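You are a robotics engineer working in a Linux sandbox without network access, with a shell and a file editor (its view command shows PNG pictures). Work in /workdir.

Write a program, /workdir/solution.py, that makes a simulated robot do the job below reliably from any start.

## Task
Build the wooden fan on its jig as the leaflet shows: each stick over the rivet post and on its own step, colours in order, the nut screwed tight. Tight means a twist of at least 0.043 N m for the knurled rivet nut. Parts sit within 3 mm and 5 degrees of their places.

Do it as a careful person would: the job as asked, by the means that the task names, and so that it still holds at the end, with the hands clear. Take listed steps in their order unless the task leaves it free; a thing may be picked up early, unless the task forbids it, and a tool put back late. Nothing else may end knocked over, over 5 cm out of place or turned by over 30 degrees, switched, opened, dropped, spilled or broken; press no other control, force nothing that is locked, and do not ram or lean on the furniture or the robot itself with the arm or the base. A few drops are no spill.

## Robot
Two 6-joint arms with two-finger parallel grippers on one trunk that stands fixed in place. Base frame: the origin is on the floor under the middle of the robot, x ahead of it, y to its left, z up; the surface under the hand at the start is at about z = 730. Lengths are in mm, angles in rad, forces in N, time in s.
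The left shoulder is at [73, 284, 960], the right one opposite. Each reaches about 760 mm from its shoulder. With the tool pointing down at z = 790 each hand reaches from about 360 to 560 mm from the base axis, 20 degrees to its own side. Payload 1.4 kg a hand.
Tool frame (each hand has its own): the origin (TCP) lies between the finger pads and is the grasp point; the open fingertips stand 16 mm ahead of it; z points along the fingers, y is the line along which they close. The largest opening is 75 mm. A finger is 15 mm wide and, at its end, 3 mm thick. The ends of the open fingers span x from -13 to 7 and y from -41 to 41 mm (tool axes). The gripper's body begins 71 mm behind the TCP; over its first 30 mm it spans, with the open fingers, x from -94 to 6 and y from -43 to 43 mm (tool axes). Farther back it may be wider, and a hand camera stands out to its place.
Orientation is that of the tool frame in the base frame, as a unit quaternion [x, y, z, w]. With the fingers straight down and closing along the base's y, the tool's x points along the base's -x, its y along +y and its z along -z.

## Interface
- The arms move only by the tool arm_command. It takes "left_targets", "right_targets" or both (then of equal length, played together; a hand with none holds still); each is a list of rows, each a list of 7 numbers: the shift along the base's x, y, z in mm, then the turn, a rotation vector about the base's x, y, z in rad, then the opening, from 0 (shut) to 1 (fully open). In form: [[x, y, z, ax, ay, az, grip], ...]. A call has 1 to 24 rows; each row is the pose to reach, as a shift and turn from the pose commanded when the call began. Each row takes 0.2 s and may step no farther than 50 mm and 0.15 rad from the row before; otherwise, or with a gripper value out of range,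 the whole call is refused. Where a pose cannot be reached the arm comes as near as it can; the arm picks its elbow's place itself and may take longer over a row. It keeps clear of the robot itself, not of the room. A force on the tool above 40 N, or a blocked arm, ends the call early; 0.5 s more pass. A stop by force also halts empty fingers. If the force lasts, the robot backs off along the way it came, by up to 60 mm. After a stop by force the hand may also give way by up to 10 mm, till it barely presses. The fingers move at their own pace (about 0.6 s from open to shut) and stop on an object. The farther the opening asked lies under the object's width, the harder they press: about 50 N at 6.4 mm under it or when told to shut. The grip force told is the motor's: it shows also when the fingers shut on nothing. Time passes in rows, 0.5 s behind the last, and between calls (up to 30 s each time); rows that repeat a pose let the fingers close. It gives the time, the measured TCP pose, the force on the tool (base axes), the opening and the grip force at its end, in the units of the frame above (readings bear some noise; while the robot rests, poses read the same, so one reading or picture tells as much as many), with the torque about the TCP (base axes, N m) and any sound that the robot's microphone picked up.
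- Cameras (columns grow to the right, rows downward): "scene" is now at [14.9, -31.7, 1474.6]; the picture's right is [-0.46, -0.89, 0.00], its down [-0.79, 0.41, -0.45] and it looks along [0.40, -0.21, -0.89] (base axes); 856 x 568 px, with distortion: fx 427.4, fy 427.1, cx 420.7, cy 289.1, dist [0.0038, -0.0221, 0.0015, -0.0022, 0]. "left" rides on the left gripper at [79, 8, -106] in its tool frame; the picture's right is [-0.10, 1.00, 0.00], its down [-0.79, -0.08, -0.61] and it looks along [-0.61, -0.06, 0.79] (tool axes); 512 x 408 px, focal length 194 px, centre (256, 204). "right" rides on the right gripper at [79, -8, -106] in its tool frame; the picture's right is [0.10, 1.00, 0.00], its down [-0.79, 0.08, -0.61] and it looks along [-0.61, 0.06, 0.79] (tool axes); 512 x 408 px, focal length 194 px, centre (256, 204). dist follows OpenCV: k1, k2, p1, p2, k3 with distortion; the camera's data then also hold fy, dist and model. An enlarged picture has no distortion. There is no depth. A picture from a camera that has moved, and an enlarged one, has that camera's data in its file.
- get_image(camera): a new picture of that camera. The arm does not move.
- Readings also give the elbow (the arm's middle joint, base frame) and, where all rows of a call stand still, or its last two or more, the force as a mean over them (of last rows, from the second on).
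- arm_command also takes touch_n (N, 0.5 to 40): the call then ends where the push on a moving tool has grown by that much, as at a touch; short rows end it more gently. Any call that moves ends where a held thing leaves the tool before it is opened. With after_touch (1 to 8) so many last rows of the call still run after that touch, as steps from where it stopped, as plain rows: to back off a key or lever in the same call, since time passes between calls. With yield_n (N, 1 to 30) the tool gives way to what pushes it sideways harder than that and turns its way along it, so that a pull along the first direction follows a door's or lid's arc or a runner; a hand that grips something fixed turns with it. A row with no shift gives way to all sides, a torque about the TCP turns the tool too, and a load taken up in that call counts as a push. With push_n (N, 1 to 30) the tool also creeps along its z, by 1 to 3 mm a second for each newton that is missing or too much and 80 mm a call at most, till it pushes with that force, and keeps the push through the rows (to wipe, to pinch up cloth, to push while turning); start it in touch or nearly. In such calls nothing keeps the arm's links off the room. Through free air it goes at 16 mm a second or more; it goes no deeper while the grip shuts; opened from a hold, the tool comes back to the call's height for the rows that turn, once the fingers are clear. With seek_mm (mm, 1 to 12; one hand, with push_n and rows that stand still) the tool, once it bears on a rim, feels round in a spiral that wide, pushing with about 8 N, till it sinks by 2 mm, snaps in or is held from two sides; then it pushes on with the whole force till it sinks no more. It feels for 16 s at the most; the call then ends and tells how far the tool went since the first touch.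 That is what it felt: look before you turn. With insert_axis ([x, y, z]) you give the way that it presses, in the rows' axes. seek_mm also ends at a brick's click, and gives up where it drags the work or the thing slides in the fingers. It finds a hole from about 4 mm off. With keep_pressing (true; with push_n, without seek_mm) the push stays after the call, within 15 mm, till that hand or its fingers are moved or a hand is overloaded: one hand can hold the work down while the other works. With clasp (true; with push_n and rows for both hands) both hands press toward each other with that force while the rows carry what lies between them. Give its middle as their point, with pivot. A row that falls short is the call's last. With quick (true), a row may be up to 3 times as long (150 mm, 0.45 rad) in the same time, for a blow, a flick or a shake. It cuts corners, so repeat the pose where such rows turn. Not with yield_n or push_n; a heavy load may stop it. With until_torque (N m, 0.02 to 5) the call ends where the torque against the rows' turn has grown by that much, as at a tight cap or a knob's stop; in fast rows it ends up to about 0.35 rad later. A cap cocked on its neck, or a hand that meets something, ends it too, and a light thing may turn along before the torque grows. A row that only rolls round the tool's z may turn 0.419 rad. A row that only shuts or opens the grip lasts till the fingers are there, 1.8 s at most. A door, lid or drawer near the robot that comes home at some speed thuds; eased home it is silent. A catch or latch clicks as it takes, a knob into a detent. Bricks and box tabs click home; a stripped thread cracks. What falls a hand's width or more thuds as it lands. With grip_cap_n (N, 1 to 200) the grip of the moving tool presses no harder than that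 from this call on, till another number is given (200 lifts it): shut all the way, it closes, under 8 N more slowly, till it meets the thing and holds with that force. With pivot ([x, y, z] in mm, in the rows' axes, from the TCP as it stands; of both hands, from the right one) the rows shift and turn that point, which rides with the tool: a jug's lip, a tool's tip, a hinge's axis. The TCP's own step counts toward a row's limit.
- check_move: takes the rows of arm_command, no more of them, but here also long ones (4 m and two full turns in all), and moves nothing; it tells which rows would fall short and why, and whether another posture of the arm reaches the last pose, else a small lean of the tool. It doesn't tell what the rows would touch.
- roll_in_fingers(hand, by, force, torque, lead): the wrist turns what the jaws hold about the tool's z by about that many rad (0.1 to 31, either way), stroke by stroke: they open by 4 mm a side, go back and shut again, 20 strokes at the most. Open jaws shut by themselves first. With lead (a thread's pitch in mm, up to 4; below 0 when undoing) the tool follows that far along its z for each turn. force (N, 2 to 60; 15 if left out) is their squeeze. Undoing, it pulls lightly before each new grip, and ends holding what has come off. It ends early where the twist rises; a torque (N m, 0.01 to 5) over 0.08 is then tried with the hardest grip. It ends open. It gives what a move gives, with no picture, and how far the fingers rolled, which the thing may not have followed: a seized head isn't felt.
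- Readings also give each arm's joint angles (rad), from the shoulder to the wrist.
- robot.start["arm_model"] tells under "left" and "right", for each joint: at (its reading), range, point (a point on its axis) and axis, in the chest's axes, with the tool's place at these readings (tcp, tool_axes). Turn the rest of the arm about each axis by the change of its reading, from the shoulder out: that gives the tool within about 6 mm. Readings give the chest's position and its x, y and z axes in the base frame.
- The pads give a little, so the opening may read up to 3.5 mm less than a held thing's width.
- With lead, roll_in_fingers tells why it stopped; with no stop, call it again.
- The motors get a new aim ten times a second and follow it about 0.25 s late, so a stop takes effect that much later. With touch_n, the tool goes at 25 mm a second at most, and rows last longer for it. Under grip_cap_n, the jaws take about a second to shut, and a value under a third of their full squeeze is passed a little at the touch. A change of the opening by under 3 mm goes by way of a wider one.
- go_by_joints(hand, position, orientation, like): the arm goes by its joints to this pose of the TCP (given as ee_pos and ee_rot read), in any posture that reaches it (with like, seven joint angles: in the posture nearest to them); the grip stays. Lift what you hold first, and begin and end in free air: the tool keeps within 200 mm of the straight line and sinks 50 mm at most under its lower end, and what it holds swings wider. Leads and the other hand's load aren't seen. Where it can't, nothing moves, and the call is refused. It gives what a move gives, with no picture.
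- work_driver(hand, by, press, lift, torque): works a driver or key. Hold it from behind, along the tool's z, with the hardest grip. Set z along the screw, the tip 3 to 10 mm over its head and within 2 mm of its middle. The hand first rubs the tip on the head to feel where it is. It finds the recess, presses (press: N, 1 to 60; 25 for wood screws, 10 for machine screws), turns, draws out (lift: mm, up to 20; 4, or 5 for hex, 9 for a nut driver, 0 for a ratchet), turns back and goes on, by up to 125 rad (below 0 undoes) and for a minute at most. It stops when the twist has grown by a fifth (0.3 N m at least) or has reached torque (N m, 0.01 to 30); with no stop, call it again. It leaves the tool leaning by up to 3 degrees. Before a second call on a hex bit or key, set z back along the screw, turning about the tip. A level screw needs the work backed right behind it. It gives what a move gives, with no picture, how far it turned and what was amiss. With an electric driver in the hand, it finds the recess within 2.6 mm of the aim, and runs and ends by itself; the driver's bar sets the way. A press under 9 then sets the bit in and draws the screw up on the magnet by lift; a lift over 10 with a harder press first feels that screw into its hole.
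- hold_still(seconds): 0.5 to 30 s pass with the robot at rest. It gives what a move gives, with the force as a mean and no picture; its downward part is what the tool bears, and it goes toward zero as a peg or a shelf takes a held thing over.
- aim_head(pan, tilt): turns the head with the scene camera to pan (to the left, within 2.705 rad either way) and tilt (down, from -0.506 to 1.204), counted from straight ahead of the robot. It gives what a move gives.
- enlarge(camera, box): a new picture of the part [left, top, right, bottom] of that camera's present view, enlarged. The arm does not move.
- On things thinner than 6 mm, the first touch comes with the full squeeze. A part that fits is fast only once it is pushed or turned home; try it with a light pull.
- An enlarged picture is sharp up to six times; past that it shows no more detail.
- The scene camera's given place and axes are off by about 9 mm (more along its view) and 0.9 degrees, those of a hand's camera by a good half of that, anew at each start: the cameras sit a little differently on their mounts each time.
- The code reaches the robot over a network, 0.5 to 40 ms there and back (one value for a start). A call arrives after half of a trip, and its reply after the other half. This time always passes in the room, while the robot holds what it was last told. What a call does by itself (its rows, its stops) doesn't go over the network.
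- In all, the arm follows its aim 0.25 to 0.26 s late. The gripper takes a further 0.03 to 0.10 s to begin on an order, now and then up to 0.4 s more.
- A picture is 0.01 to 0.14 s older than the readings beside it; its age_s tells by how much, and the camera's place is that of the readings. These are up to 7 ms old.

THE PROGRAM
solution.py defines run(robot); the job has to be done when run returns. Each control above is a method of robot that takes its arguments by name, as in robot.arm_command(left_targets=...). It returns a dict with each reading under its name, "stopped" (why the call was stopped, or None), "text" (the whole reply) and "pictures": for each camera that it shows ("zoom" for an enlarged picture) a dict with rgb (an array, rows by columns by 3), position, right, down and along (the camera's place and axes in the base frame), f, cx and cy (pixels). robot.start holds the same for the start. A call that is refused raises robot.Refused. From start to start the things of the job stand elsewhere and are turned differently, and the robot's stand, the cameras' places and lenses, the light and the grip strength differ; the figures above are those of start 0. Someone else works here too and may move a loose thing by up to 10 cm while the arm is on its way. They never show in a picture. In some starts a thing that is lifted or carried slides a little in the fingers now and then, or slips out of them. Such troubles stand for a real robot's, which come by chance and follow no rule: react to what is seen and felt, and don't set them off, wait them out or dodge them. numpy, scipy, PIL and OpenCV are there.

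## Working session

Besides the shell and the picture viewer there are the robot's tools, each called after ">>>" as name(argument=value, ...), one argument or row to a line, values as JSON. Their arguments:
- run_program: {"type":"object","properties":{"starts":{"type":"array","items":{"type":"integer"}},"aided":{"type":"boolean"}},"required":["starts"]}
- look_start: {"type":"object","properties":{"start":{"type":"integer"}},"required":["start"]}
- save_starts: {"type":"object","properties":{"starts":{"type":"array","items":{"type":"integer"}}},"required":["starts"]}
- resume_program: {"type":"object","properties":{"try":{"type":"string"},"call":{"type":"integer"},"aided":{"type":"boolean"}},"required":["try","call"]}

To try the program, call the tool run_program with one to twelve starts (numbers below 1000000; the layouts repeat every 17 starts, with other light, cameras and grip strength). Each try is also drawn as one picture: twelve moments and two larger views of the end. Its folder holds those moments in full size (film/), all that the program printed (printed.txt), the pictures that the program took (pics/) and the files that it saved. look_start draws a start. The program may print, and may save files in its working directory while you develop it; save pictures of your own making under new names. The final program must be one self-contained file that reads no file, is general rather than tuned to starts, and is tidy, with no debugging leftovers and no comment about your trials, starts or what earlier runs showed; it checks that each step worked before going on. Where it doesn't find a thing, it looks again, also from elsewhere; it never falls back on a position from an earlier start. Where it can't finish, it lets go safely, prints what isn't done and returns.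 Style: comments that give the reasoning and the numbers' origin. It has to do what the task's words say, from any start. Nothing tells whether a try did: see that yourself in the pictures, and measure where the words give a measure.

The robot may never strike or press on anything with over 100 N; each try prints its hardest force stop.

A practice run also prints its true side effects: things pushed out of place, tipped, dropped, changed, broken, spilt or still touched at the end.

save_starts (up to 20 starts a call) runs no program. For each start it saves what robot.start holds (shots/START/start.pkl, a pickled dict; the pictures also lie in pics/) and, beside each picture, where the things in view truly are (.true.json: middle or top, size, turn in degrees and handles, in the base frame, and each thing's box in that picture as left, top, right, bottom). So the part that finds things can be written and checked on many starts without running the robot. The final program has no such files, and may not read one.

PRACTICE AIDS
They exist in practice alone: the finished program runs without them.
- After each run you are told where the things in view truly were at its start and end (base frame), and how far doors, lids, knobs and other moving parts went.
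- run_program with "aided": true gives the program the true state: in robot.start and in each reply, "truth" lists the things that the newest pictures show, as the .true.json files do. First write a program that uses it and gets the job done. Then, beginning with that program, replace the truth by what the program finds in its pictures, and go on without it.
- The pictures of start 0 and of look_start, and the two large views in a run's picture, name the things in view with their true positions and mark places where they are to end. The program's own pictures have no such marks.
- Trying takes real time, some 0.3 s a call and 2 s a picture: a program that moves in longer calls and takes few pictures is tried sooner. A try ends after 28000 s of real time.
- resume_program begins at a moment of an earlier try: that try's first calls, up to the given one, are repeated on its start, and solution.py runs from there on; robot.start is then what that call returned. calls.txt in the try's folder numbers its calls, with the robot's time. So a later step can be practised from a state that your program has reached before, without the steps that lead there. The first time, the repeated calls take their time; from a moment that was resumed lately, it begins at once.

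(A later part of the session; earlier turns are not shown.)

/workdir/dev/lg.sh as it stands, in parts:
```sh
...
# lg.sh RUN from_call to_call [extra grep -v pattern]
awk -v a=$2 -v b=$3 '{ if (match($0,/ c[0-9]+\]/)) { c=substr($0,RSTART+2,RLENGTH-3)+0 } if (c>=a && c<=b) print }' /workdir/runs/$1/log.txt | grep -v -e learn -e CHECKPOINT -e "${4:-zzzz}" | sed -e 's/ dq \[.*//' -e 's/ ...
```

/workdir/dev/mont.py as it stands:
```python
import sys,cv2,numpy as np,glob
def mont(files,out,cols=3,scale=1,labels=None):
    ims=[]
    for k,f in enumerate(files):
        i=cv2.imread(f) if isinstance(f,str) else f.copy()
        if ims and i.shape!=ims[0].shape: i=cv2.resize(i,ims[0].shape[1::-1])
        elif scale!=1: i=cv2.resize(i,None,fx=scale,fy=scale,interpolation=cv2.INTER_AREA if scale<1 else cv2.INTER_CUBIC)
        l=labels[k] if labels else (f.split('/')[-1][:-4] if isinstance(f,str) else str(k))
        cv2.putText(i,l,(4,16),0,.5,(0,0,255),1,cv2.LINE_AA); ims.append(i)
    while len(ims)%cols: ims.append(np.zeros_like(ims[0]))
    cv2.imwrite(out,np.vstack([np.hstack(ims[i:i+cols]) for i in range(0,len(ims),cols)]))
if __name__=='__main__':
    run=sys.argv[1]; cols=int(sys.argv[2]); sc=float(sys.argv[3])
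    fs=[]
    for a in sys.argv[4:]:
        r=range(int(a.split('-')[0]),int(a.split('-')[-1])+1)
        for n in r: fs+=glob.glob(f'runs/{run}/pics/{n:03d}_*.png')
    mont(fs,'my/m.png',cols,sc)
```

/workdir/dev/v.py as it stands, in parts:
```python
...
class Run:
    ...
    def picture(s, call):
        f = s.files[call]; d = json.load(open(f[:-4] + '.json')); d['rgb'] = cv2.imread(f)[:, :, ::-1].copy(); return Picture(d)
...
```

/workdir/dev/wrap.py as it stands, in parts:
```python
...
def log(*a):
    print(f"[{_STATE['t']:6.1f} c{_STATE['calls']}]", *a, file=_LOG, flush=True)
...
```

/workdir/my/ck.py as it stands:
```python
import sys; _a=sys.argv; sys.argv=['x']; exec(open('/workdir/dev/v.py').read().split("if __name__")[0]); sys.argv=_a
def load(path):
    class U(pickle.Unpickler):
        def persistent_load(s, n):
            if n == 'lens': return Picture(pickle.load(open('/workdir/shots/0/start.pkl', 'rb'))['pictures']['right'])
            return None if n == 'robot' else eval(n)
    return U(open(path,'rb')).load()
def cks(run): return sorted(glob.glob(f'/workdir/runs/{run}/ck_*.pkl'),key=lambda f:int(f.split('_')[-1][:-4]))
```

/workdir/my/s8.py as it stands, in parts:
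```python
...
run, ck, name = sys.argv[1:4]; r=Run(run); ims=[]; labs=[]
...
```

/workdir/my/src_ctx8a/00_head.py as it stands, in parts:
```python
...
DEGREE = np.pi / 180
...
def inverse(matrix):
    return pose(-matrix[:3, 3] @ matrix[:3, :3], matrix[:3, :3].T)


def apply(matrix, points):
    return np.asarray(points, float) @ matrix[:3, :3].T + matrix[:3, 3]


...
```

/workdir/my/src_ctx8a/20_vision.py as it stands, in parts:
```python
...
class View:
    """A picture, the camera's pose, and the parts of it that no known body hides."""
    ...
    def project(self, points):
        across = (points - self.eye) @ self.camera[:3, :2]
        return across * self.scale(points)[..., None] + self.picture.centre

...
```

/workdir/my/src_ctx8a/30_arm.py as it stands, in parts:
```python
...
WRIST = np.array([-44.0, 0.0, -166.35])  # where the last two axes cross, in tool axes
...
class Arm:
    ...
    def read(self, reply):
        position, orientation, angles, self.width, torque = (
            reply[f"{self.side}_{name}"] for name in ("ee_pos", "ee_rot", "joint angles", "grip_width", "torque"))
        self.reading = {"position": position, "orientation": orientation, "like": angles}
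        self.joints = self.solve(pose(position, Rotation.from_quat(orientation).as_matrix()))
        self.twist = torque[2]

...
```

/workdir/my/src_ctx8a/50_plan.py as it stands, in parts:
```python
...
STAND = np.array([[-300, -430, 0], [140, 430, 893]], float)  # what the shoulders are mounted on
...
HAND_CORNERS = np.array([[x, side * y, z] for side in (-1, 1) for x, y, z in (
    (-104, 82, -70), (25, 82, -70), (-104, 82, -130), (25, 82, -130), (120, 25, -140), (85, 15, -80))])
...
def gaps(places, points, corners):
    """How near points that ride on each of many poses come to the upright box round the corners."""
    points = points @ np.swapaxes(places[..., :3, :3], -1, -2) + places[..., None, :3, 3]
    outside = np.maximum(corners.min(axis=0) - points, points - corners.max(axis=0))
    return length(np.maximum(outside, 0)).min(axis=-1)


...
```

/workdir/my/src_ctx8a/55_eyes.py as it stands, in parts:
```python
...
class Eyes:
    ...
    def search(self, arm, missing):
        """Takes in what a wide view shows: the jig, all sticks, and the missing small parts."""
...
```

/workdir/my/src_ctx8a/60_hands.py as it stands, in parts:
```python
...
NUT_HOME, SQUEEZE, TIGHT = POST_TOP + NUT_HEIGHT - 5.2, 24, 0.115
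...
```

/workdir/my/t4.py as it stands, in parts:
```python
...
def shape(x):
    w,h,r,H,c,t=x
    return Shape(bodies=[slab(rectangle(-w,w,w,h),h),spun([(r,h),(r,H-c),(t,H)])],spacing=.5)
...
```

```bash
cd /workdir; grep -n -e TROUBLE -e "PLAN 1 " runs/033_start153/log.txt | sed -e 's/  */ /g' | cut -c1-210; echo; grep -n -e TROUBLE -e "PLAN 1 " runs/033_start166/log.txt | sed -e 's/  */ /g' | cut -c1-210;  echo; grep -n -e TROUBLE -e "PLAN 1 " runs/033_start164/log.txt | sed -e 's/  */ /g' | cut -c1-210; grep -n "PLAN 1 " runs/032_start147/log.txt
```

```text
748:[ 613.5 c413] TROUBLE the right arm fell short: stopped in row 1 (right hand): the force on the tool passed its limit at 40 N (the readings are from after the stop); the commanded pose is now the measured o
1007:[ 824.5 c558] PLAN 1 0.8 nut [ 210.94 -412.88 745.45] right [ -0. -0. -120.] [ 0. 0. 54.1] 120 True
1010:[ 829.4 c559] TROUBLE the right arm fell short: stopped in row 22 (right hand): the arm was blocked (arm near the robot's body); the commanded pose is now the measured one
1015:[ 832.6 c562] PLAN 1 1.1 nut [ 210.94 -412.88 745.45] right [ -0. -0. -120.] [ 0. 0. 54.1] 120 True
1018:[ 833.7 c563] TROUBLE the right arm fell short: out of reach
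1023:[ 836.5 c566] PLAN 1 1.2 nut [ 210.94 -412.88 745.45] right [ -0. -0. -120.] [ 0. 0. 54.1] 120 True
1026:[ 837.4 c567] TROUBLE the right arm fell short: out of reach
1031:[ 840.2 c570] PLAN 1 3.5 nut [ 210.94 -412.88 745.45] right [ -0. -0. -120.] [ 0. 0. 54.1] 120 True
1034:[ 841.1 c571] TROUBLE the right arm fell short: out of reach
1039:[ 843.7 c574] PLAN 1 1.1 nut [ 210.94 -412.88 745.45] right [ -0. -0. -120.] [ 0. 0. 54.1] 120 True
1042:[ 844.6 c575] TROUBLE the right arm fell short: out of reach
1047:[ 847.2 c578] PLAN 1 7.2 nut [ 210.94 -412.88 745.45] right [ -0. -0. -120.] [ 0. 0. 54.1] 120 True
1050:[ 848.9 c579] TROUBLE the right arm fell short: out of reach
1055:[ 851.5 c582] PLAN 1 4.7 nut [ 210.94 -412.88 745.45] right [ 3.14 7.58 -44.93] [ 0. 0. 54.1] 45 True
1065:[ 858.6 c586] TROUBLE the nut is not where it was
1088:[ 866.5 c603] PLAN 1 1.3 nut [ 209.37 -414.35 740.17] right [ -0. -0. -120.] [ 0. 0. 54.1] 120 True
1091:[ 872.9 c604] TROUBLE the right arm fell short: stopped in row 15 (right hand): the arm was blocked (arm near the robot's body); the commanded pose is now the measured one
1096:[ 875.5 c607] PLAN 1 5.8 nut [ 209.37 -414.35 740.17] right [ 4.19 7.25 -59.9 ] [ 0. 0. 54.1] 60 True

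886:[ 778.1 c572] TROUBLE the right arm fell short: out of reach
911:[ 805.0 c589] TROUBLE the right arm fell short: out of reach
921:[ 815.6 c595] TROUBLE the right arm fell short: out of reach
970:[ 853.3 c623] PLAN 1 0.6 nut [331.28 -86.35 739.96] right [ 0. 0. 45.] [ 0. 0. 54.1] -45 True

291:[ 124.3 c165] TROUBLE dev drop
755:[ 520.1 c427] TROUBLE the left arm fell short: out of reach
1091:[ 786.9 c621] PLAN 1 7.1 nut [ 311.07 -728.5 746.87] right [ 0. 0. 30.] [ 0. 0. 54.1] -30 True
1094:[ 792.3 c622] TROUBLE the right arm fell short: stopped in row 21 (right hand): the arm was blocked; the commanded pose is now the measured one
1099:[ 795.1 c625] PLAN 1 8.4 nut [ 311.07 -728.5 746.87] right [ 0. 0. 30.] [ 0. 0. 54.1] -30 True
1102:[ 797.8 c626] TROUBLE the right arm fell short: stopped in row 5 (right hand): the arm was blocked; the commanded pose is now the measured one
1107:[ 801.4 c629] PLAN 1 7.7 nut [ 311.07 -728.5 746.87] right [ 0. 0. 30.] [ 0. 0. 54.1] -30 True
1125:[ 821.2 c641] TROUBLE the fingers do not get down to the nut
1130:[ 826.3 c644] PLAN 1 8.4 nut [ 306.07 -734.9 743.98] right [ 0. 0. 30.] [ 0. 0. 54.1] -30 True
1133:[ 828.6 c645] TROUBLE the right arm fell short: stopped in row 6 (right hand): the arm was blocked; the commanded pose is now the measured one
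1138:[ 831.8 c648] PLAN 1 10.7 nut [ 306.07 -734.9 743.98] right [ -0. -0. -165.] [ 0. 0. 54.1] 165 True
1141:[ 841.2 c650] TROUBLE the right arm fell short: stopped in row 10 (right hand): the arm was blocked (forearm on something outside); the commanded pose is now the measured one
1146:[ 844.1 c653] PLAN 1 10.3 nut [ 306.07 -734.9 743.98] right [ 0. 0. 15.] [ 0. 0. 54.1] -15 True
1149:[ 852.4 c655] TROUBLE the right arm fell short: stopped in row 8 (right hand): the arm was blocked; the commanded pose is now the measured one
1154:[ 855.1 c658] PLAN 1 12.8 nut [ 306.07 -734.9 743.98] right [-2.09 7.82 29.95] [ 0. 0. 54.1] -30 True
1157:[ 857.4 c659] TROUBLE the right arm fell short: stopped in row 5 (right hand): the arm was blocked; the commanded pose is now the measured one
1162:[ 859.7 c662] PLAN 1 10.5 nut [ 306.07 -734.9 743.98] right [ -0. -0. -165.] [ 0. 0. 54.1] 165 True
1165:[ 868.6 c664] TROUBLE the right arm fell short: stopped in row 8 (right hand): the arm was blocked (forearm on something outside); the commanded pose is now the measured one
1170:[ 872.0 c667] PLAN 1 11.0 nut [ 306.07 -734.9 743.98] right [ 0. 0. 30.] [ 0. 0. 54.1] -30 True
1173:[ 880.6 c669] TROUBLE the right arm fell short: stopped in row 10 (right hand): the arm was blocked; the commanded pose is now the measured one
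982:[ 701.5 c552] PLAN 1 6.9 nut [ 309.93 -732.55  740.4 ] right [-2.09  7.82 29.95] [ 0.   0.  54.1] -30 True
992:[ 712.0 c558] PLAN 1 7.3 nut [ 309.04 -734.81  745.81] right [-6.28 15.17 44.7 ] [ 0.   0.  54.1] -45 True
```

```bash
cd /workdir; F='s/ dq \[.*//;s/ [0-9.]*s$//;s/  */ /g;s/^\[ *[0-9.]* /[/;s/ off \[.*//'; sed -n '735,760p' runs/033_start153/log.txt | grep -v -e CHECKP -e learn | sed -e "$F" | cut -c1-200; echo ...; sed -n '1005,1024p;1055,1066p' runs/033_start153/log.txt | grep -v -e CHECKP -e learn | sed -e "$F" | cut -c1-330; sed -n '558,563p' runs/033_start153/calls.txt | cut -c1-300
```

```text
[c405] fit295 STICK q=1.00 n=283 r=20 [ 5.81 0.25 -0.02 0.37 -0.32 0.15]
[c406] settle miss(read) [-1.92 -0.83 -1.61 -0.2 0.25 0.02]
[c407] fit296 STICK q=1.00 n=225 r=8 [-0.52 0.04 0.28 0.1 0.05 0.03]
[c408] settle miss(read) [-1.67 -0.1 -0.99 -0.04 0.27 0.2 ]
[c409] fit297 STICK q=1.00 n=225 r=5 [-0.28 0.1 0.29 0.07 0.04 0.05]
[c410] settle miss(read) [-1.92 0.28 -0.99 0.14 0.01 -0.03]
[c411] fit298 STICK q=1.00 n=224 r=5 [ 0.04 0.06 0.05 0.07 0.05 -0.05]
[c412] sink miss(read) [-1.75 0.35 2.55 0.08 -0.04 0.02] F [-2.1, -5.7, 17.8]
[c413] CALL arm_command {'grip_cap_n': 200} right joints allow a turn about the tool's z of: [0.175, -0.698] | stops so far: 1, the hardest at 40 N | stopped in row 1 (right hand): the force on the to
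[c413] TROUBLE the right arm fell short: stopped in row 1 (right hand): the force on the tool passed its limit at 40 N (the readings are from after the stop); the commanded pose is now the measured on
[c413] withdraw
[c414] fingers 21.7 -> 21.8 0.2
[c416] CALL go_by_joints {'hand': 'right', 'position': [245.2, -167.4, 861.4], 'orientation': [0.687, 0.722, 0.076, -0.041], 'like': [0.33, -0.211, 0.0, 2.546, 0.707, 1.428, 1.857]} stops so far: 1, t
[c416] PLAN 6 2.8 yellow [ 249.59 -140.32 732.14] right [0. 8. 0.] [ 0. 0. 25.1] -31 True
[c416] pick right yellow 
[c418] fit299 STICK q=1.00 n=283 r=14 [-0.22 0.6 0.03 -0.02 -0.08 0.33]
[c419] settle miss(read) [-0.23 -0.02 -0.57 0.06 0.15 0.17]
[c420] fit300 STICK q=1.00 n=226 r=8 [-1.12 0.69 0.16 0.15 0.05 0.11]
[c421] sink miss(read) [ 1.12 -0.17 2.8 -0.01 0.07 0.05] F [0.7, -5.0, 12.2]
...
[c558] OFFSET washer [ 0.54 0.21 0.61 -0.01 0. 0.04] 36.9
[c558] PLAN 1 0.8 nut [ 210.94 -412.88 745.45] right [ -0. -0. -120.] [ 0. 0. 54.1] 120 True
[c558] pick right nut 
[c559] CALL arm_command {} right hand out of reach, approached as far as the arm can: row 22 (row 22: the arm would meet the robot's body; short by 15.0 mm and 0.0 rad) | right joints allow a turn about the tool's z of: [0.873, -3.491] | stops so far: 2, the hardest at 40 N | stopped in row 22 (right hand): the arm was blocked (
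[c559] TROUBLE the right arm fell short: stopped in row 22 (right hand): the arm was blocked (arm near the robot's body); the commanded pose is now the measured one
[c559] withdraw
[c560] fingers 45.2 -> 45.1 0.0
[c562] CALL go_by_joints {'hand': 'right', 'position': [213.4, -408.1, 859.2], 'orientation': [0.796, 0.605, -0.011, 0.012], 'like': [-0.796, -0.154, 0.0, 2.461, 0.813, 1.595, 1.047]} stops so far: 2, the hardest at 40 N
[c562] PLAN 1 1.1 nut [ 210.94 -412.88 745.45] right [ -0. -0. -120.] [ 0. 0. 54.1] 120 True
[c562] pick right nut 
[c563] CALL arm_command {} right hand out of reach, approached as far as the arm can: row 3 (row 3: the arm would meet the robot's body; short by 11.0 mm and 0.07 rad) | right joints allow a turn about the tool's z of: [0.175, -3.491] | stops so far: 2, the hardest at 40 N
[c563] TROUBLE the right arm fell short: out of reach
[c563] withdraw
[c564] fingers 45.2 -> 45.1 0.1
[c566] CALL go_by_joints {'hand': 'right', 'position': [205.7, -414.7, 855.8], 'orientation': [0.832, 0.554, -0.009, 0.019], 'like': [-0.859, -0.182, 0.0, 2.498, 0.789, 1.595, 1.107]} stops so far: 2, the hardest at 40 N
[c566] PLAN 1 1.2 nut [ 210.94 -412.88 745.45] right [ -0. -0. -120.] [ 0. 0. 54.1] 120 True
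[c566] pick right nut 
[c582] PLAN 1 4.7 nut [ 210.94 -412.88 745.45] right [ 3.14 7.58 -44.93] [ 0. 0. 54.1] 45 True
[c582] pick right nut 
[c584] fit377 NUT q=0.98 n=212 r=19 [-1.95 0.29 -3.58 0.23 0.04 -0.02]
[c585] settle miss(read) [-0.69 1.96 -0.27 0.28 0.35 0.16]
[c586] fit378 NUT q=0.59 n=212 r=7 [-1.94 0.33 1.38 0.15 0.07 0.37]
[c586] fit379 NUT q=0.58 n=212 r=7 [-0.93 -0.17 -0.5 0.3 -0.25 0.69]
[c586] fit380 NUT q=0.58 n=212 r=7 [-1.2 -0.01 0.01 0.32 -0.21 0.03]
[c586] fit381 NUT q=0.60 n=212 r=7 [-2.97 0.79 3.33 0.69 0.03 1.6 ]
[c586] fit382 NUT q=0.58 n=212 r=7 [-3.41 1.02 4.15 0.79 0.13 0.53]
[c586] TROUBLE the nut is not where it was
[c586] withdraw
558 824.6 s enlarge
559 829.4 s arm_command
560 830.5 s arm_command
561 831.8 s arm_command
562 832.6 s go_by_joints
563 833.7 s arm_command
```

```bash
cd /workdir; cat > my/g1.py <<'E'
exec(open('/workdir/my/ck.py').read()); import re
def desc(T):
    ax=-T[:3,0]; return f'pos {T[:3,3].round()} yaw {np.arctan2(ax[1],ax[0])/DEGREE:.0f} zaxis {T[:3,2].round(2)} corners y {np.sort(apply(T,HAND_CORNERS)[:,1])[:3].round()} wrist {apply(T,WRIST).round()}'
for run,lo,hi in (('033_start164',621,700),('032_start147',552,575)):
    print(run)
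    for f in cks(run):
        c=int(f.split('_')[-1][:-4])
        if lo<=c<=hi:
            j=load(f); a=j.arms[1]; print(c, desc(a.place), 'room', round(a.room), 'J', a.joints.round(2))
    r=Run(run)
    for d in r.fits:
        if lo<=d['views'][0][0]<=hi and d['tag']=='NUT': print('  fit',d['views'][0][0], round(d['q'],2), desc(d['views'][0][1]@inverse(a.mount)))
E
python3 my/g1.py; sed -n '982,1003p' runs/032_start147/log.txt | grep -v -e CHECKP -e learn | cut -c1-260;  grep -A1 -e "PLAN 1 " runs/033_start164/log.txt >/dev/null; grep "CALL arm_command" runs/033_start164/log.txt | tail -8 | cut -c1-330
```

```text
033_start164
621 pos [ 273. -209.  844.] yaw -5 zaxis [-0.    0.01 -1.  ] corners y [-301. -301. -289.] wrist [ 317. -214. 1010.] room 437 J [ 0.33  0.1   2.04 -2.18  0.03 -0.45]
625 pos [ 319. -725.  857.] yaw 26 zaxis [ 0.01 -0.03 -1.  ] corners y [-808. -806. -796.] wrist [ 357. -701. 1024.] room 437 J [-0.96  0.97  0.63 -1.67 -0.01  1.39]
629 pos [ 314. -720.  853.] yaw 29 zaxis [-0.01  0.02 -1.  ] corners y [-806. -805. -802.] wrist [ 355. -701. 1019.] room 437 J [-0.96  0.99  0.62 -1.63  0.01  1.44]
644 pos [ 308. -712.  850.] yaw 31 zaxis [-0.05  0.07 -1.  ] corners y [-805. -804. -800.] wrist [ 353. -701. 1016.] room 437 J [-0.97  1.02  0.59 -1.54  0.    1.48]
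648 pos [ 315. -720.  856.] yaw 31 zaxis [-0.01  0.02 -1.  ] corners y [-806. -805. -805.] wrist [ 355. -701. 1023.] room 437 J [-0.97  0.99  0.61 -1.6   0.    1.47]
653 pos [ 377. -686.  849.] yaw -157 zaxis [ 0.01 -0.01 -1.  ] corners y [-801. -800. -750.] wrist [ 336. -700. 1015.] room 437 J [-1.    0.91  0.79 -1.74 -0.   -1.77]
658 pos [ 280. -684.  863.] yaw 14 zaxis [-0.12  0.17 -0.98] corners y [-790. -780. -759.] wrist [ 343. -701. 1022.] room 437 J [-0.99  1.04  0.53 -1.38 -0.01  1.19]
662 pos [ 285. -698.  859.] yaw 21 zaxis [-0.15  0.1  -0.98] corners y [-796. -790. -777.] wrist [ 351. -699. 1018.] room 437 J [-0.97  1.04  0.54 -1.43 -0.06  1.29]
667 pos [ 366. -675.  847.] yaw -157 zaxis [-0.03  0.04 -1.  ] corners y [-797. -794. -747.] wrist [ 331. -700. 1014.] room 437 J [-1.01  0.92  0.77 -1.66 -0.   -1.76]
  fit 631 0.94 pos [ 313. -726.  809.] yaw 28 zaxis [ 0.01 -0.01 -1.  ] corners y [-810. -809. -804.] wrist [ 351. -703.  976.]
  fit 634 0.99 pos [ 313. -723.  756.] yaw 32 zaxis [-0.03  0.02 -1.  ] corners y [-810. -808. -807.] wrist [ 354. -703.  921.]
  fit 636 0.97 pos [ 308. -716.  764.] yaw 31 zaxis [-0.04  0.06 -1.  ] corners y [-808. -806. -803.] wrist [ 352. -703.  930.]
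  fit 639 0.99 pos [ 314. -724.  758.] yaw 31 zaxis [-0.01  0.02 -1.  ] corners y [-810. -810. -809.] wrist [ 353. -705.  924.]
  fit 641 0.96 pos [ 308. -719.  768.] yaw 30 zaxis [-0.02  0.04 -1.  ] corners y [-808. -807. -805.] wrist [ 349. -704.  934.]
032_start147
552 pos [ 273. -204.  843.] yaw -5 zaxis [ 0.03  0.04 -1.  ] corners y [-300. -297. -288.] wrist [ 313. -214. 1010.] room 441 J [ 0.32  0.1   2.05 -2.21  0.06 -0.43]
558 pos [ 313. -733.  846.] yaw 29 zaxis [-0.11 -0.08 -0.99] corners y [-812. -807. -801.] wrist [ 370. -700. 1005.] room 441 J [-0.94  1.06  0.54 -1.64 -0.14  1.42]
  fit 554 0.95 pos [ 308. -732.  803.] yaw 31 zaxis [-0.12 -0.08 -0.99] corners y [-810. -805. -805.] wrist [ 366. -697.  961.]
  fit 560 0.95 pos [ 311. -732.  803.] yaw 41 zaxis [-0.21 -0.18 -0.96] corners y [-802. -797. -787.] wrist [ 377. -675.  951.]
  fit 562 1.0 pos [ 313. -732.  760.] yaw 43 zaxis [-0.2  -0.19 -0.96] corners y [-802. -795. -783.] wrist [ 377. -671.  908.]
  fit 564 0.97 pos [ 314. -732.  757.] yaw 43 zaxis [-0.2  -0.19 -0.96] corners y [-803. -795. -784.] wrist [ 378. -671.  904.]
  fit 566 0.99 pos [ 314. -732.  757.] yaw 43 zaxis [-0.2  -0.2  -0.96] corners y [-801. -794. -783.] wrist [ 378. -670.  904.]
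  fit 568 0.99 pos [ 313. -731.  756.] yaw 43 zaxis [-0.2  -0.19 -0.96] corners y [-801. -794. -783.] wrist [ 377. -670.  904.]
  fit 574 0.95 pos [ 293. -214.  821.] yaw -6 zaxis [-0.27  0.01 -0.96] corners y [-308. -307. -294.] wrist [ 380. -221.  969.]
[ 701.5 c552] PLAN 1 6.9 nut [ 309.93 -732.55  740.4 ] right [-2.09  7.82 29.95] [ 0.   0.  54.1] -30 True
[ 701.5 c552] pick right nut 
[ 707.0 c554]   fit408 NUT q=0.95 n=212 r=20 [-3.13 -5.14  7.1  -0.65  0.55 -5.65] 0.06s
[ 708.5 c555] CALL arm_command {} right joints allow a turn about the tool's z of: [0.698, -0.524] | the right forearm leant on something, up to 10 N | stops so far: 1 | stopped in row 5 (right hand): the arm was blocked (forearm on something outside); the com
[ 708.5 c555] TROUBLE the right arm fell short: stopped in row 5 (right hand): the arm was blocked (forearm on something outside); the commanded pose is now the measured one
[ 708.5 c555] withdraw
[ 709.4 c556]   fingers 45.2 -> 45.1 0.1
[ 712.0 c558] CALL go_by_joints {'hand': 'right', 'position': [305.7, -745.3, 847.5], 'orientation': [-0.236, 0.969, -0.042, -0.055], 'like': [-0.937, 1.061, 0.0, 0.784, 1.262, 1.705, -1.419]} stops so far: 1
[ 712.0 c558] PLAN 1 7.3 nut [ 309.04 -734.81  745.81] right [-6.28 15.17 44.7 ] [ 0.   0.  54.1] -45 True
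[ 712.0 c558] pick right nut 
[ 714.4 c560]   fit409 NUT q=0.95 n=212 r=14 [ 2.12 -0.44  1.07 -0.3  -0.11  1.7 ] 0.08s
[ 718.0 c561]   settle miss(read) [-0.76 -0.21  3.98 -0.11 -0.33 -0.08] dq [ -2.44 -14.2   10.21  -1.51   3.26   1.17] [ 1  1  1 -1  1  1]
[ 718.0 c562]   fit410 NUT q=1.00 n=212 r=7 [-1.26 -0.17 -0.55 -0.15  0.1   0.32] 0.05s
[ 721.8 c563]   settle miss(read) [ 0.56 -0.78  1.4   0.06  0.05 -0.07] dq [ -0.15   3.26 -12.73  11.16   0.04  -1.13] [ 1  1  1 -1  1  1]
[ 721.8 c564]   fit411 NUT q=0.97 n=212 r=5 [-0.07 -0.37 -0.09 -0.19  0.    0.15] 0.04s
[ 725.6 c565]   settle miss(read) [ 0.62 -0.92  1.34 -0.38  0.07 -0.12] dq [ 1.36 -0.   -3.71  0.3  -5.2  -3.29] [ 1  1  1 -1  1  1]
[ 725.6 c566]   fit412 NUT q=0.99 n=212 r=5 [-0.11 -0.16  0.01 -0.12  0.07 -0.1 ] 0.06s
[ 792.3 c622] CALL arm_command {} right joints allow a turn about the tool's z of: [0.873, -0.524] | the right forearm leant on something, up to 28 N | stops so far: 1 | stopped in row 21 (right hand): the arm was blocked; the commanded pose is now the measured one
[ 797.8 c626] CALL arm_command {} right joints allow a turn about the tool's z of: [1.047, -0.524] | the right forearm leant on something, up to 23 N | stops so far: 2 | stopped in row 5 (right hand): the arm was blocked; the commanded pose is now the measured one
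[ 828.6 c645] CALL arm_command {} right joints allow a turn about the tool's z of: [0.873, -0.524] | the right forearm leant on something, up to 26 N | stops so far: 3 | stopped in row 6 (right hand): the arm was blocked; the commanded pose is now the measured one
[ 841.2 c650] CALL arm_command {} right joints allow a turn about the tool's z of: [0.175, -1.047] | the right forearm leant on something, up to 32 N | stops so far: 4 | stopped in row 10 (right hand): the arm was blocked (forearm on something outside); the commanded pose is now the measured one
[ 852.4 c655] CALL arm_command {} right joints allow a turn about the tool's z of: [0.175, -0.873] | the right forearm leant on something, up to 43 N | hardest press of base, trunk or arm so far: 32 N | stops so far: 5 | stopped in row 8 (right hand): the arm was blocked; the commanded pose is now the measured one
[ 857.4 c659] CALL arm_command {} right joints allow a turn about the tool's z of: [0.349, -0.698] | the right forearm leant on something, up to 18 N | hardest press of base, trunk or arm so far: 32 N | stops so far: 6 | stopped in row 5 (right hand): the arm was blocked; the commanded pose is now the measured one
[ 868.6 c664] CALL arm_command {} right joints allow a turn about the tool's z of: [0.175, -1.047] | the right forearm leant on something, up to 30 N | hardest press of base, trunk or arm so far: 32 N | stops so far: 7 | stopped in row 8 (right hand): the arm was blocked (forearm on something outside); the commanded pose is now 
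[ 880.6 c669] CALL arm_command {} right joints allow a turn about the tool's z of: [0.698, -0.524] | the right forearm leant on something, up to 35 N | hardest press of base, trunk or arm so far: 32 N | stops so far: 8 | stopped in row 10 (right hand): the arm was blocked; the commanded pose is now the measured one
```

```bash
cd /workdir; F='s/ dq \[.*//;s/ [0-9.]*s$//;s/  */ /g;s/^\[ *[0-9.]* /[/;s/ off \[.*//'; sed -n '868,925p' runs/033_start166/log.txt | grep -v -e CHECKP -e learn -e fit -e fingers -e go_by -e withdraw| sed -e "$F" | cut -c1-210; echo ...; sed -n '742,756p' runs/033_start164/log.txt | grep -v -e CHECKP -e learn -e fit | sed -e "$F" | cut -c1-210; python3 dev/v.py 033_start153 4 0.9 c584 c586 f377 f378
```

```text
[c561] MISS [ 0.09 0.11 -9.72 0.36 -0.21 -0.17]
[c562] sink miss(read) [-0.85 0.2 0.11 0.33 -0.05 -0.01] F [-1.6, -1.4, 1.7]
[c562] let_go right jig
[c566] OFFSET guard [ 0.36 0.67 0.33 -0.23 -0.12 -0.51] 33.1
[c566] PLAN 2 0.6 washer [277.24 16.58 733.8 ] right [0. 0. 0.] [ 0. 0. 36.9] 0 True
[c566] pick right washer 
[c569] settle miss(read) [-2.11 -2.44 1.47 -0.41 0.29 -0.06]
[c572] CALL arm_command {} right hand out of reach, approached as far as the arm can: row 2 (row 2: the arm would meet the robot's body; short by 5.0 mm and 0.0 rad) | right joints allow a turn about the tool's
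[c572] TROUBLE the right arm fell short: out of reach
[c575] PLAN 2 0.7 washer [275.49 19.61 733.86] right [ 0. 0. -15.] [ 0. 0. 36.9] 15 True
[c575] pick right washer 
[c578] settle miss(read) [ 0.6 0.12 -0.36 0.16 0.08 0.13]
[c581] make_up [0.42 0.04 2.12] -> [0.22 0.04 2.02]
[c581] settle miss(read) [ 0.22 0.04 2.02 0.01 -0.1 -0.14]
[c584] make_up [0.67 0.21 3.72] -> [ 0.26 -0.2 2.13]
[c584] settle miss(read) [ 0.26 -0.2 2.13 -0.12 -0.2 0.01]
[c587] make_up [-0.75 -0.53 5.1 ] -> [0.43 1.24 1.78]
[c587] settle miss(read) [ 0.43 1.24 1.78 0.12 -0.24 0.04]
[c589] CALL arm_command {} right hand out of reach, approached as far as the arm can: row 4 (row 4: the arm would meet the robot's body; short by 4.0 mm and 0.0 rad) | right joints allow a turn about the tool's
[c589] TROUBLE the right arm fell short: out of reach
[c592] PLAN 2 1.2 washer [274.7 19.94 733.92] right [0. 0. 0.] [ 0. 0. 36.9] 0 True
[c592] pick right washer 
[c595] CALL arm_command {} right hand out of reach, approached as far as the arm can: row 13 (row 13: the arm would meet the robot's body; short by 4.0 mm and 0.0 rad) | right joints allow a turn about the tool
[c595] TROUBLE the right arm fell short: out of reach
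...
[c421] in hand [ 33.13 -0.2 1.65 -15.52 20.42 2.9 ] 10.4
[c422] settle miss(read) [-0.49 -0.45 1.17 -0.09 0.08 0.13]
[c423] MISS [-0.18 -0.3 1.49 -0.06 -0.06 -0.05]
[c424] sink miss(read) [-0.57 0.83 2.08 0.31 0.07 -0.13] F [0.4, 0.8, 1.1]
[c425] MISS [-0.45 1.85 -7.91 0.22 0.08 -0.05]
[c426] in hand [ 33.14 -0.21 1.66 -15.79 20.5 2.99] 10.4
[c426] MISS [-0.44 1.84 -7.92 0.5 0.16 -0.11]
[c427] CALL arm_command {} left hand out of reach, approached as far as the arm can: row 3 (row 3: the arm would meet the robot's body; short by 3.0 mm and 0.0 rad) | left joints allow a turn about the tool's z
[c427] TROUBLE the left arm fell short: out of reach
[c427] withdraw
```

View /workdir/my/m.png

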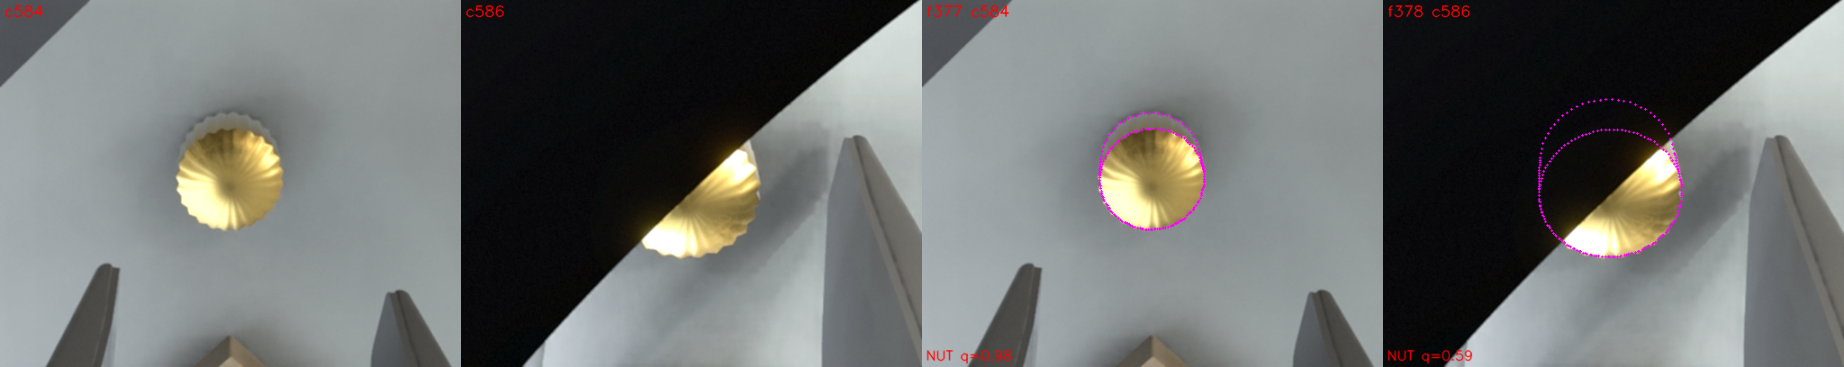

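```bash
cd /workdir; F='s/ dq \[.*//;s/ [0-9.]*s$//;s/  */ /g;s/^\[ *[0-9.]* /[/;s/ off \[.*//'; sed -n '444,560p' runs/033_start169/log.txt | grep -e PLAN -e make_up -e "learn blue" -e "fingers 0" | sed -e "$F" | cut -c1-120 | head -36; python3 dev/v.py 033_start169 4 0.9 c274 c286 c303 c320; cp my/m.png my/ma.png; grep -e PLAN -e TROUBLE runs/033_start165/log.txt | tail -17 | head -5 | cut -c1-130; grep "fit.*other" runs/033_start165/log.txt | tail -3 | cut -c1-100
```

```text
[c255] fingers 0 -> 0.0 43.9
[c272] learn blue [448.55 316.58 750.62] -90.1
[c272] PLAN 9 8.0 blue [448.55 316.58 750.62] left [-4.99 7.99 -0.35] [ 0. 0. 18.5] 6 True
[c274] learn blue [447.25 317.03 750.61] -90.1
[c276] make_up [-0.06 -0.24 2.86] -> [ 0.04 -0.24 2.66]
[c277] learn blue [447.15 317.09 750.59] -90.0
[c279] make_up [-0.13 -0.69 3.51] -> [-0.03 -0.59 3.21]
[c280] learn blue [447.26 317.07 750.59] -90.0
[c282] make_up [-2.47 0.05 3.84] -> [-1.97 0.05 3.43]
[c283] learn blue [447.64 317.07 750.6 ] -90.0
[c285] make_up [ 0.23 -0.27 3.75] -> [ 0.53 -0.37 3.44]
[c286] learn blue [447.71 316.96 750.6 ] -89.9
[c289] PLAN 9 7.7 blue [447.71 316.96 750.6 ] left [-4.99 7.99 -0.35] [ 0. 0. 18.5] 6 True
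[c291] learn blue [447.94 317.3 750.6 ] -90.0
[c293] make_up [ 0.49 -0.17 2.8 ] -> [ 0.68 -0.27 2.5 ]
[c294] learn blue [447.88 317.43 750.59] -90.0
[c296] make_up [ 0.44 -0.27 3.5 ] -> [ 0.64 -0.17 3.2 ]
[c297] learn blue [448.11 317.62 750.58] -90.0
[c299] make_up [ 1.57 -0.11 3.77] -> [ 1.76 -0.1 3.37]
[c300] learn blue [448.26 317.68 750.58] -90.0
[c302] make_up [ 0.08 -0.07 3.64] -> [-0.03 -0.13 3.23]
[c303] learn blue [448.24 317.58 750.58] -90.0
[c306] PLAN 9 9.7 blue [448.24 317.58 750.58] left [-9.98 7.98 -0.7 ] [ 0. 0. 18.5] 6 True
[c308] learn blue [448.12 317.98 750.59] -90.2
[c310] make_up [-2.55 0.53 4.66] -> [-2.06 0.42 4.16]
[c311] learn blue [448.45 318.15 750.57] -90.1
[c313] make_up [-0.59 -0.29 5.09] -> [-0.2 -0.3 4.59]
[c314] learn blue [448.58 318.46 750.57] -90.0
[c316] make_up [-0.02 -0.36 5.48] -> [ 0.68 -0.37 4.97]
[c317] learn blue [448.85 318.41 750.57] -90.0
[c319] make_up [-0.26 -0.52 5.51] -> [ 0.04 -0.53 5.11]
[c320] learn blue [448.91 318.22 750.57] -90.0
[c323] PLAN 9 12.5 blue [448.91 318.22 750.57] left [0. 0. 0.] [ 0. 0. 18.5] 6 True
[c325] learn blue [449.9 317.87 750.6 ] -90.1
[c327] learn blue [448.65 318.23 750.59] -90.1
[c329] make_up [0.63 0.05 2.47] -> [0.73 0.05 2.17]
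[ 764.8 c590] TROUBLE dev drop
[ 771.2 c608] PLAN 1 19.0 nut [ 327.93 -149.02  736.19] left [ 25.05  -0.   178.25] [-94.46 342.92  -5.1 ] 81 True
[ 806.1 c621] TROUBLE the fingers do not get down to the nut
[ 811.3 c624] PLAN 1 21.1 nut [ 329.78 -150.34  733.85] left [ 37.42  -0.   176.07] [-141.29  244.55   -5.14] -139 True
[ 831.9 c635] TROUBLE the fingers do not get down to the nut
[ 993.0 c726]   fit375 other q=0.92 n=97 r=5 [ 0.35 -0.01 -0.43  0.05 -0.03 -0.02] 0.02s
[ 997.9 c729]   fit376 other q=0.94 n=97 r=5 [-0.49 -0.03 -0.23  0.02  0.01  0.01] 0.02s
[1001.7 c731]   fit377 other q=0.95 n=97 r=5 [ 0.37  0.03  0.62 -0.   -0.03  0.05] 0.03s
```

View /workdir/my/ma.png

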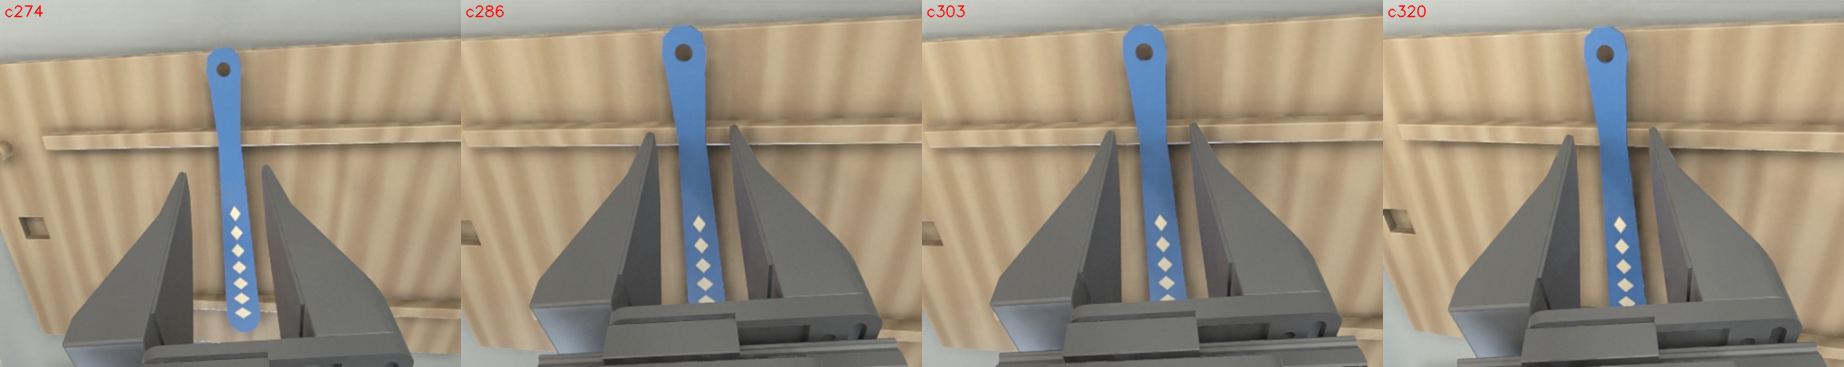

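```bash
cd /workdir
grep -h -e FORCED -e "SEARCHED.*\*" runs/033_start{154,164,169,165}/log.txt | cut -c1-210; python3 - <<'E'
exec(open('/workdir/my/ck.py').read())
r=Run('033_start154'); ims=[]; labs=[]
cs=sorted(int(f.split('pano')[-1][:-4]) for f in glob.glob(r.dir+'/pano*.jpg')); print(cs)
import re
c0=int(re.search(r'c(\d+)\] FORCED',open(r.dir+'/log.txt').read())[1])
for c in [c for c in cs if c>c0][:8]:
    cam=[d['views'][0][1] for d in r.fits if d['views'][0][0]==c]
    if not cam: continue
    v=View(r.picture(c),cam[-1]); u=v.project(np.array([363,127,744.])).astype(int); im=(np.clip((v.picture.rgb[:, :, ::-1] / 255) ** .75 * 1.1, 0, 1) * 255).astype(np.uint8); u=np.clip(u,170,np.array(im.shape[1::-1])-170)
    ims.append(cv2.resize(im[u[1]-130:u[1]+130,u[0]-163:u[0]+163],(512,408))); labs.append(f'{c}')
mont(ims[:4],'/workdir/my/ma.png',4,0.8,labs[:4])
E
python3 dev/v.py 033_start165 4 0.8 c610 c621 c626 c635; python3 -c "
import cv2,numpy as np
a,b=cv2.imread('/workdir/my/ma.png'),cv2.imread('/workdir/my/m.png'); cv2.imwrite('/workdir/my/m.png',np.vstack([a,b[:,:a.shape[1]]]))"
```

```text
[  76.6 c120] FORCED DROP at [325.33 169.27 859.08]
[ 124.3 c165] FORCED DROP at [ 297.25 -183.72  860.56]
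[ 737.0 c556] FORCED DROP at [ 288.93 -418.84  836.15]
[ 764.8 c590] FORCED DROP at [328.78 -92.25 831.79]
[ 771.2 c608] SEARCHED right [299.58 -98.45 900.73] missing [] [('nut*', [328, -149, 736])]
[20, 34, 50, 64, 79, 93, 108, 138, 152, 166, 180, 194, 208, 222, 236, 250, 264, 279, 293, 307, 321, 335, 349, 363, 377, 391, 405, 422, 436, 450, 464, 478, 492, 506, 520, 534, 548, 563, 577, 591, 605, 619, 633, 647, 661, 675, 689]
```

View /workdir/my/m.png

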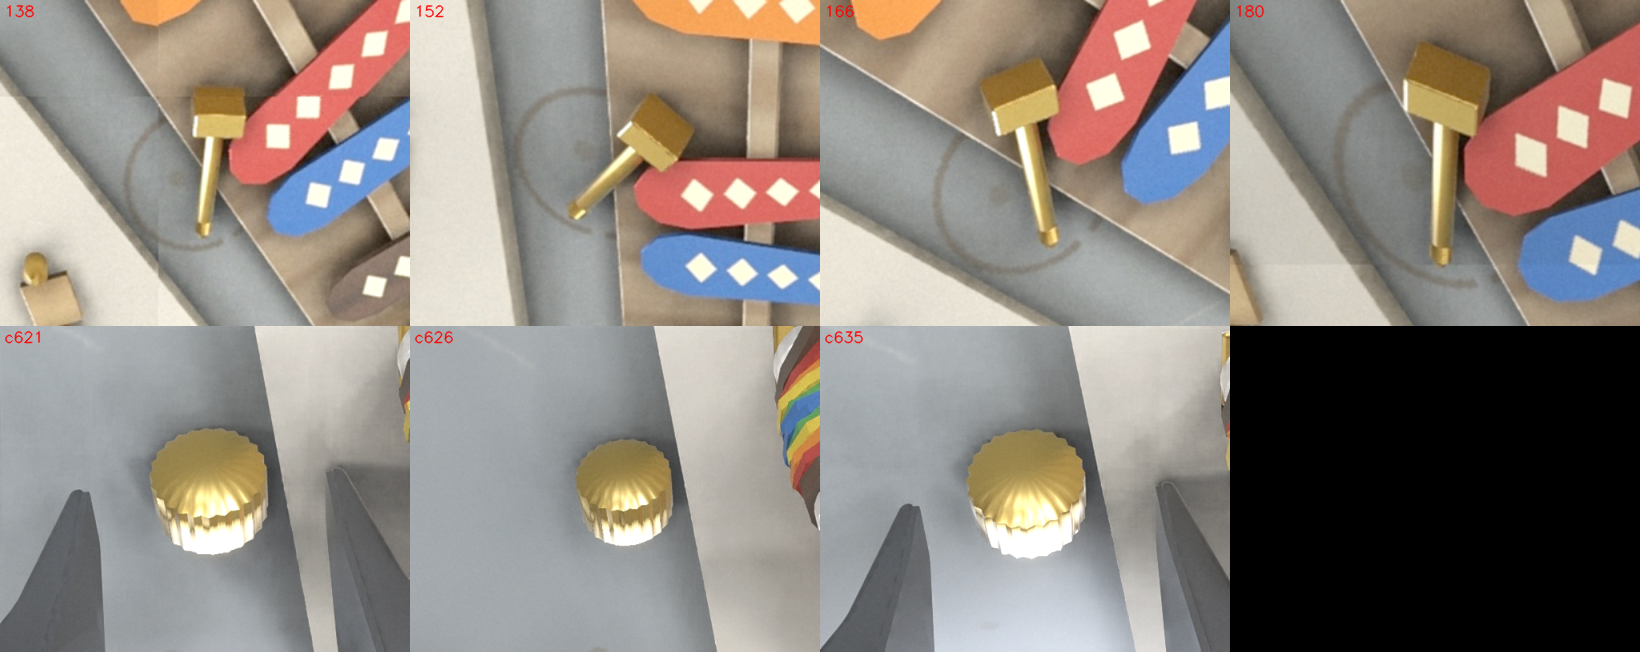

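```bash
cd /workdir; cat dev/ed.py; cat dev/build.sh; head -20 dev/v.py | cut -c1-220; cat my/p1.py | cut -c1-260; python3 - <<'E'
exec(open('/workdir/my/ck.py').read())
r=Run('033_start153'); j=load(cks('033_start153')[-1]); a=j.arms[1]
for n in (377,378):
    cam=r.fits[n]['views'][0][1]; T=cam@inverse(a.mount); print(cam[:3,3], T[:3,3], np.arctan2(-T[1,0],-T[0,0])/DEGREE, gaps(T,HAND_CORNERS,STAND))
E
python3 my/s8.py 033_start154 124 post 138 152 166 180 2>&1 | sed 's/np.float64//g' | cut -c1-250; ls runs/033_start154/ck*
```

```text
def sub(path, a, b, n=1):
    path='/workdir/'+path; s=open(path).read(); assert a in s, (path,a); open(path,'w').write(s.replace(a,b,n))
def between(path, a, b, new):
    path='/workdir/'+path; s=open(path).read(); i=s.index(a); j=s.index(b,i) if b else len(s); open(path,'w').write(s[:i]+new+s[j:])
#!/bin/bash
# build.sh [dev files...]: no args = clean build
cd /workdir; cat src/*.py > solution.py; for f in "$@"; do cat dev/$f.py >> solution.py; done; python3 -m py_compile solution.py
"""viewer: v.py RUN cols scale items...   items: c43 (picture of call 43), c40-50, f12 (fit overlay), f12-15"""
import zlib, sys, glob, json, pickle, re, os
sys.path.insert(0, '/workdir/dev')
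from mont import mont
exec(''.join(open(f).read() for f in sorted(glob.glob('/workdir/src/*.py'))))
np.set_printoptions(precision=2, suppress=True, linewidth=200)
src = open('/workdir/dev/wrap.py').read(); exec(src[src.index('def overlay'):src.index('_best_fit =')]); exec(src[src.index('def dg'):src.index('class _Robot')])
class Run:
    def __init__(s, name):
        s.dir = glob.glob(f'/workdir/runs/{name}')[0]
        s.fits = pickle.load(open(s.dir + '/fits.pkl', 'rb')) if os.path.exists(s.dir + '/fits.pkl') else []
        fs = sorted(glob.glob(s.dir + '/pics/*zoom.png'), key=lambda f: int(f.split('/')[-1].split('_')[0]))
        calls = [int(l.split()[0].rstrip(':.')) for l in open(s.dir + '/calls.txt') if 'enlarge' in l]
        s.files = dict(zip(calls[::-1], fs[::-1]))
        s.files.update({int(f.split('pano')[-1][:-4]): f for f in glob.glob(s.dir + '/pano*.jpg')})
    def picture(s, call):
        f = s.files[call]; d = json.load(open(f[:-4] + '.json')); d['rgb'] = cv2.imread(f)[:, :, ::-1].copy(); return Picture(d)
    def fit(s, n):
        d = s.fits[n]; vs = []
        for num, cam, free in d['views']:
import sys; sys.path.insert(0,'/workdir/dev')
from v import *
import time
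class R: pass
exec(open('/workdir/dev/seed.py').read())
r=R(); r.start=pickle.load(open('/workdir/shots/0/start.pkl','rb'))
def desc(g): 
    y=abs(yaw_of(g@DOWN))>1; return ('R' if y else '')+('' if abs(g[2,2])>.9999 else f"({np.degrees(np.arcsin(g[0,2]))*(-1 if y else 1):.0f},{np.degrees(np.arcsin(g[2,1])):.0f})")
t0=time.time()
for s in (map(int,sys.argv[1:]) if sys.argv[1:] else range(17)):
    job=Job(r); seed(job,s); out=[]
    while job.to_do and job.loose(job.to_do[0][0]) and len(out)<30:
        cost,t,a,g,e,d=job.choose(0); cost=job.plan_for(t,job.to_do[0][1],np.zeros(300))[0]
        out.append(f"{t.name[:2]}{a.side[0].upper()}{cost:.0f}{desc(g) if t.kind.folds==1 or t.name=='nut' else ''}"+('' if d else f'>{e[0,3]:.0f},{e[1,3]:.0f},{yaw_of(e)/DEGREE:.0f}'))
        if t.name=='nut': out.append(f'y{yaw_of(t.pose@g@DOWN)/DEGREE:.0f}')
        t.pose=e
        if d: t.carrier=job.jig
    a,g,f,l=best_stroke(job.arms,job.jig.pose@level(55*Z)); out.append(f'| {a.side} {desc(g)} {f/DEGREE:.0f} {l/DEGREE:.0f}')
    print(s,' '.join(out))
print(time.time()-t0)
[ 160.67 -380.37  913.11] [ 215.86 -416.42  801.24] -45.44378122377961 13.93399631760343
[ 155.6  -379.24  863.83] [ 210.3  -412.9   750.97] -44.98562487115034 8.674843353594667
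138 up 6 [((0.55), 223, [366, -237, 719], 15), ((0.52), 223, [437, -181, 723], 25), ((0.51), 223, [444, -138, 742], 31), ((0.5), 223, [416, -206, 722], 57)] found [] 0.7s
138 lying 18 [((0.77), 224, [453, -163, 725], -55), ((0.76), 224, [452, -160, 725], -56), ((0.72), 225, [452, -151, 731], -56), ((0.71), 225, [438, -185, 729], -57)] found [] 4.3s
152 up 6 [((0.75), 40, [497, 309, 729], 74), ((0.74), 42, [532, 140, 733], 29), ((0.48), 223, [458, 134, 744], 1), ((0.48), 200, [441, -136, 748], 31)] found [] 0.7s
152 lying 18 [((0.64), 131, [487, 316, 741], 176), ((0.63), 219, [445, -141, 747], -57), ((0.63), 131, [487, 316, 741], 176), ((0.62), 219, [445, -141, 746], -57)] found [] 3.7s
166 up 3 [((0.53), 185, [705, 187, 728], 38), ((0.45), 225, [381, 128, 743], 48), ((0.35), 156, [261, -254, 730], 67)] found [] 0.3s
166 lying 9 [((0.59), 226, [710, 180, 735], 17), ((0.57), 224, [711, 182, 735], 25), ((0.56), 225, [714, 183, 734], 25), ((0.55), 195, [266, -263, 734], -20)] found [] 2.0s
180 up 2 [((0.34), 225, [383, 144, 735], 56), ((0.26), 219, [362, 290, 734], 1)] found [] 0.2s
180 lying 6 [((0.56), 223, [401, 125, 738], -7), ((0.54), 223, [396, 131, 743], -3), ((0.5), 223, [390, 127, 731], -6), ((0.49), 185, [360, 291, 741], 2)] found [] 1.4s
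runs/033_start154/ck_108.pkl
runs/033_start154/ck_124.pkl
runs/033_start154/ck_4.pkl
runs/033_start154/ck_408.pkl
```

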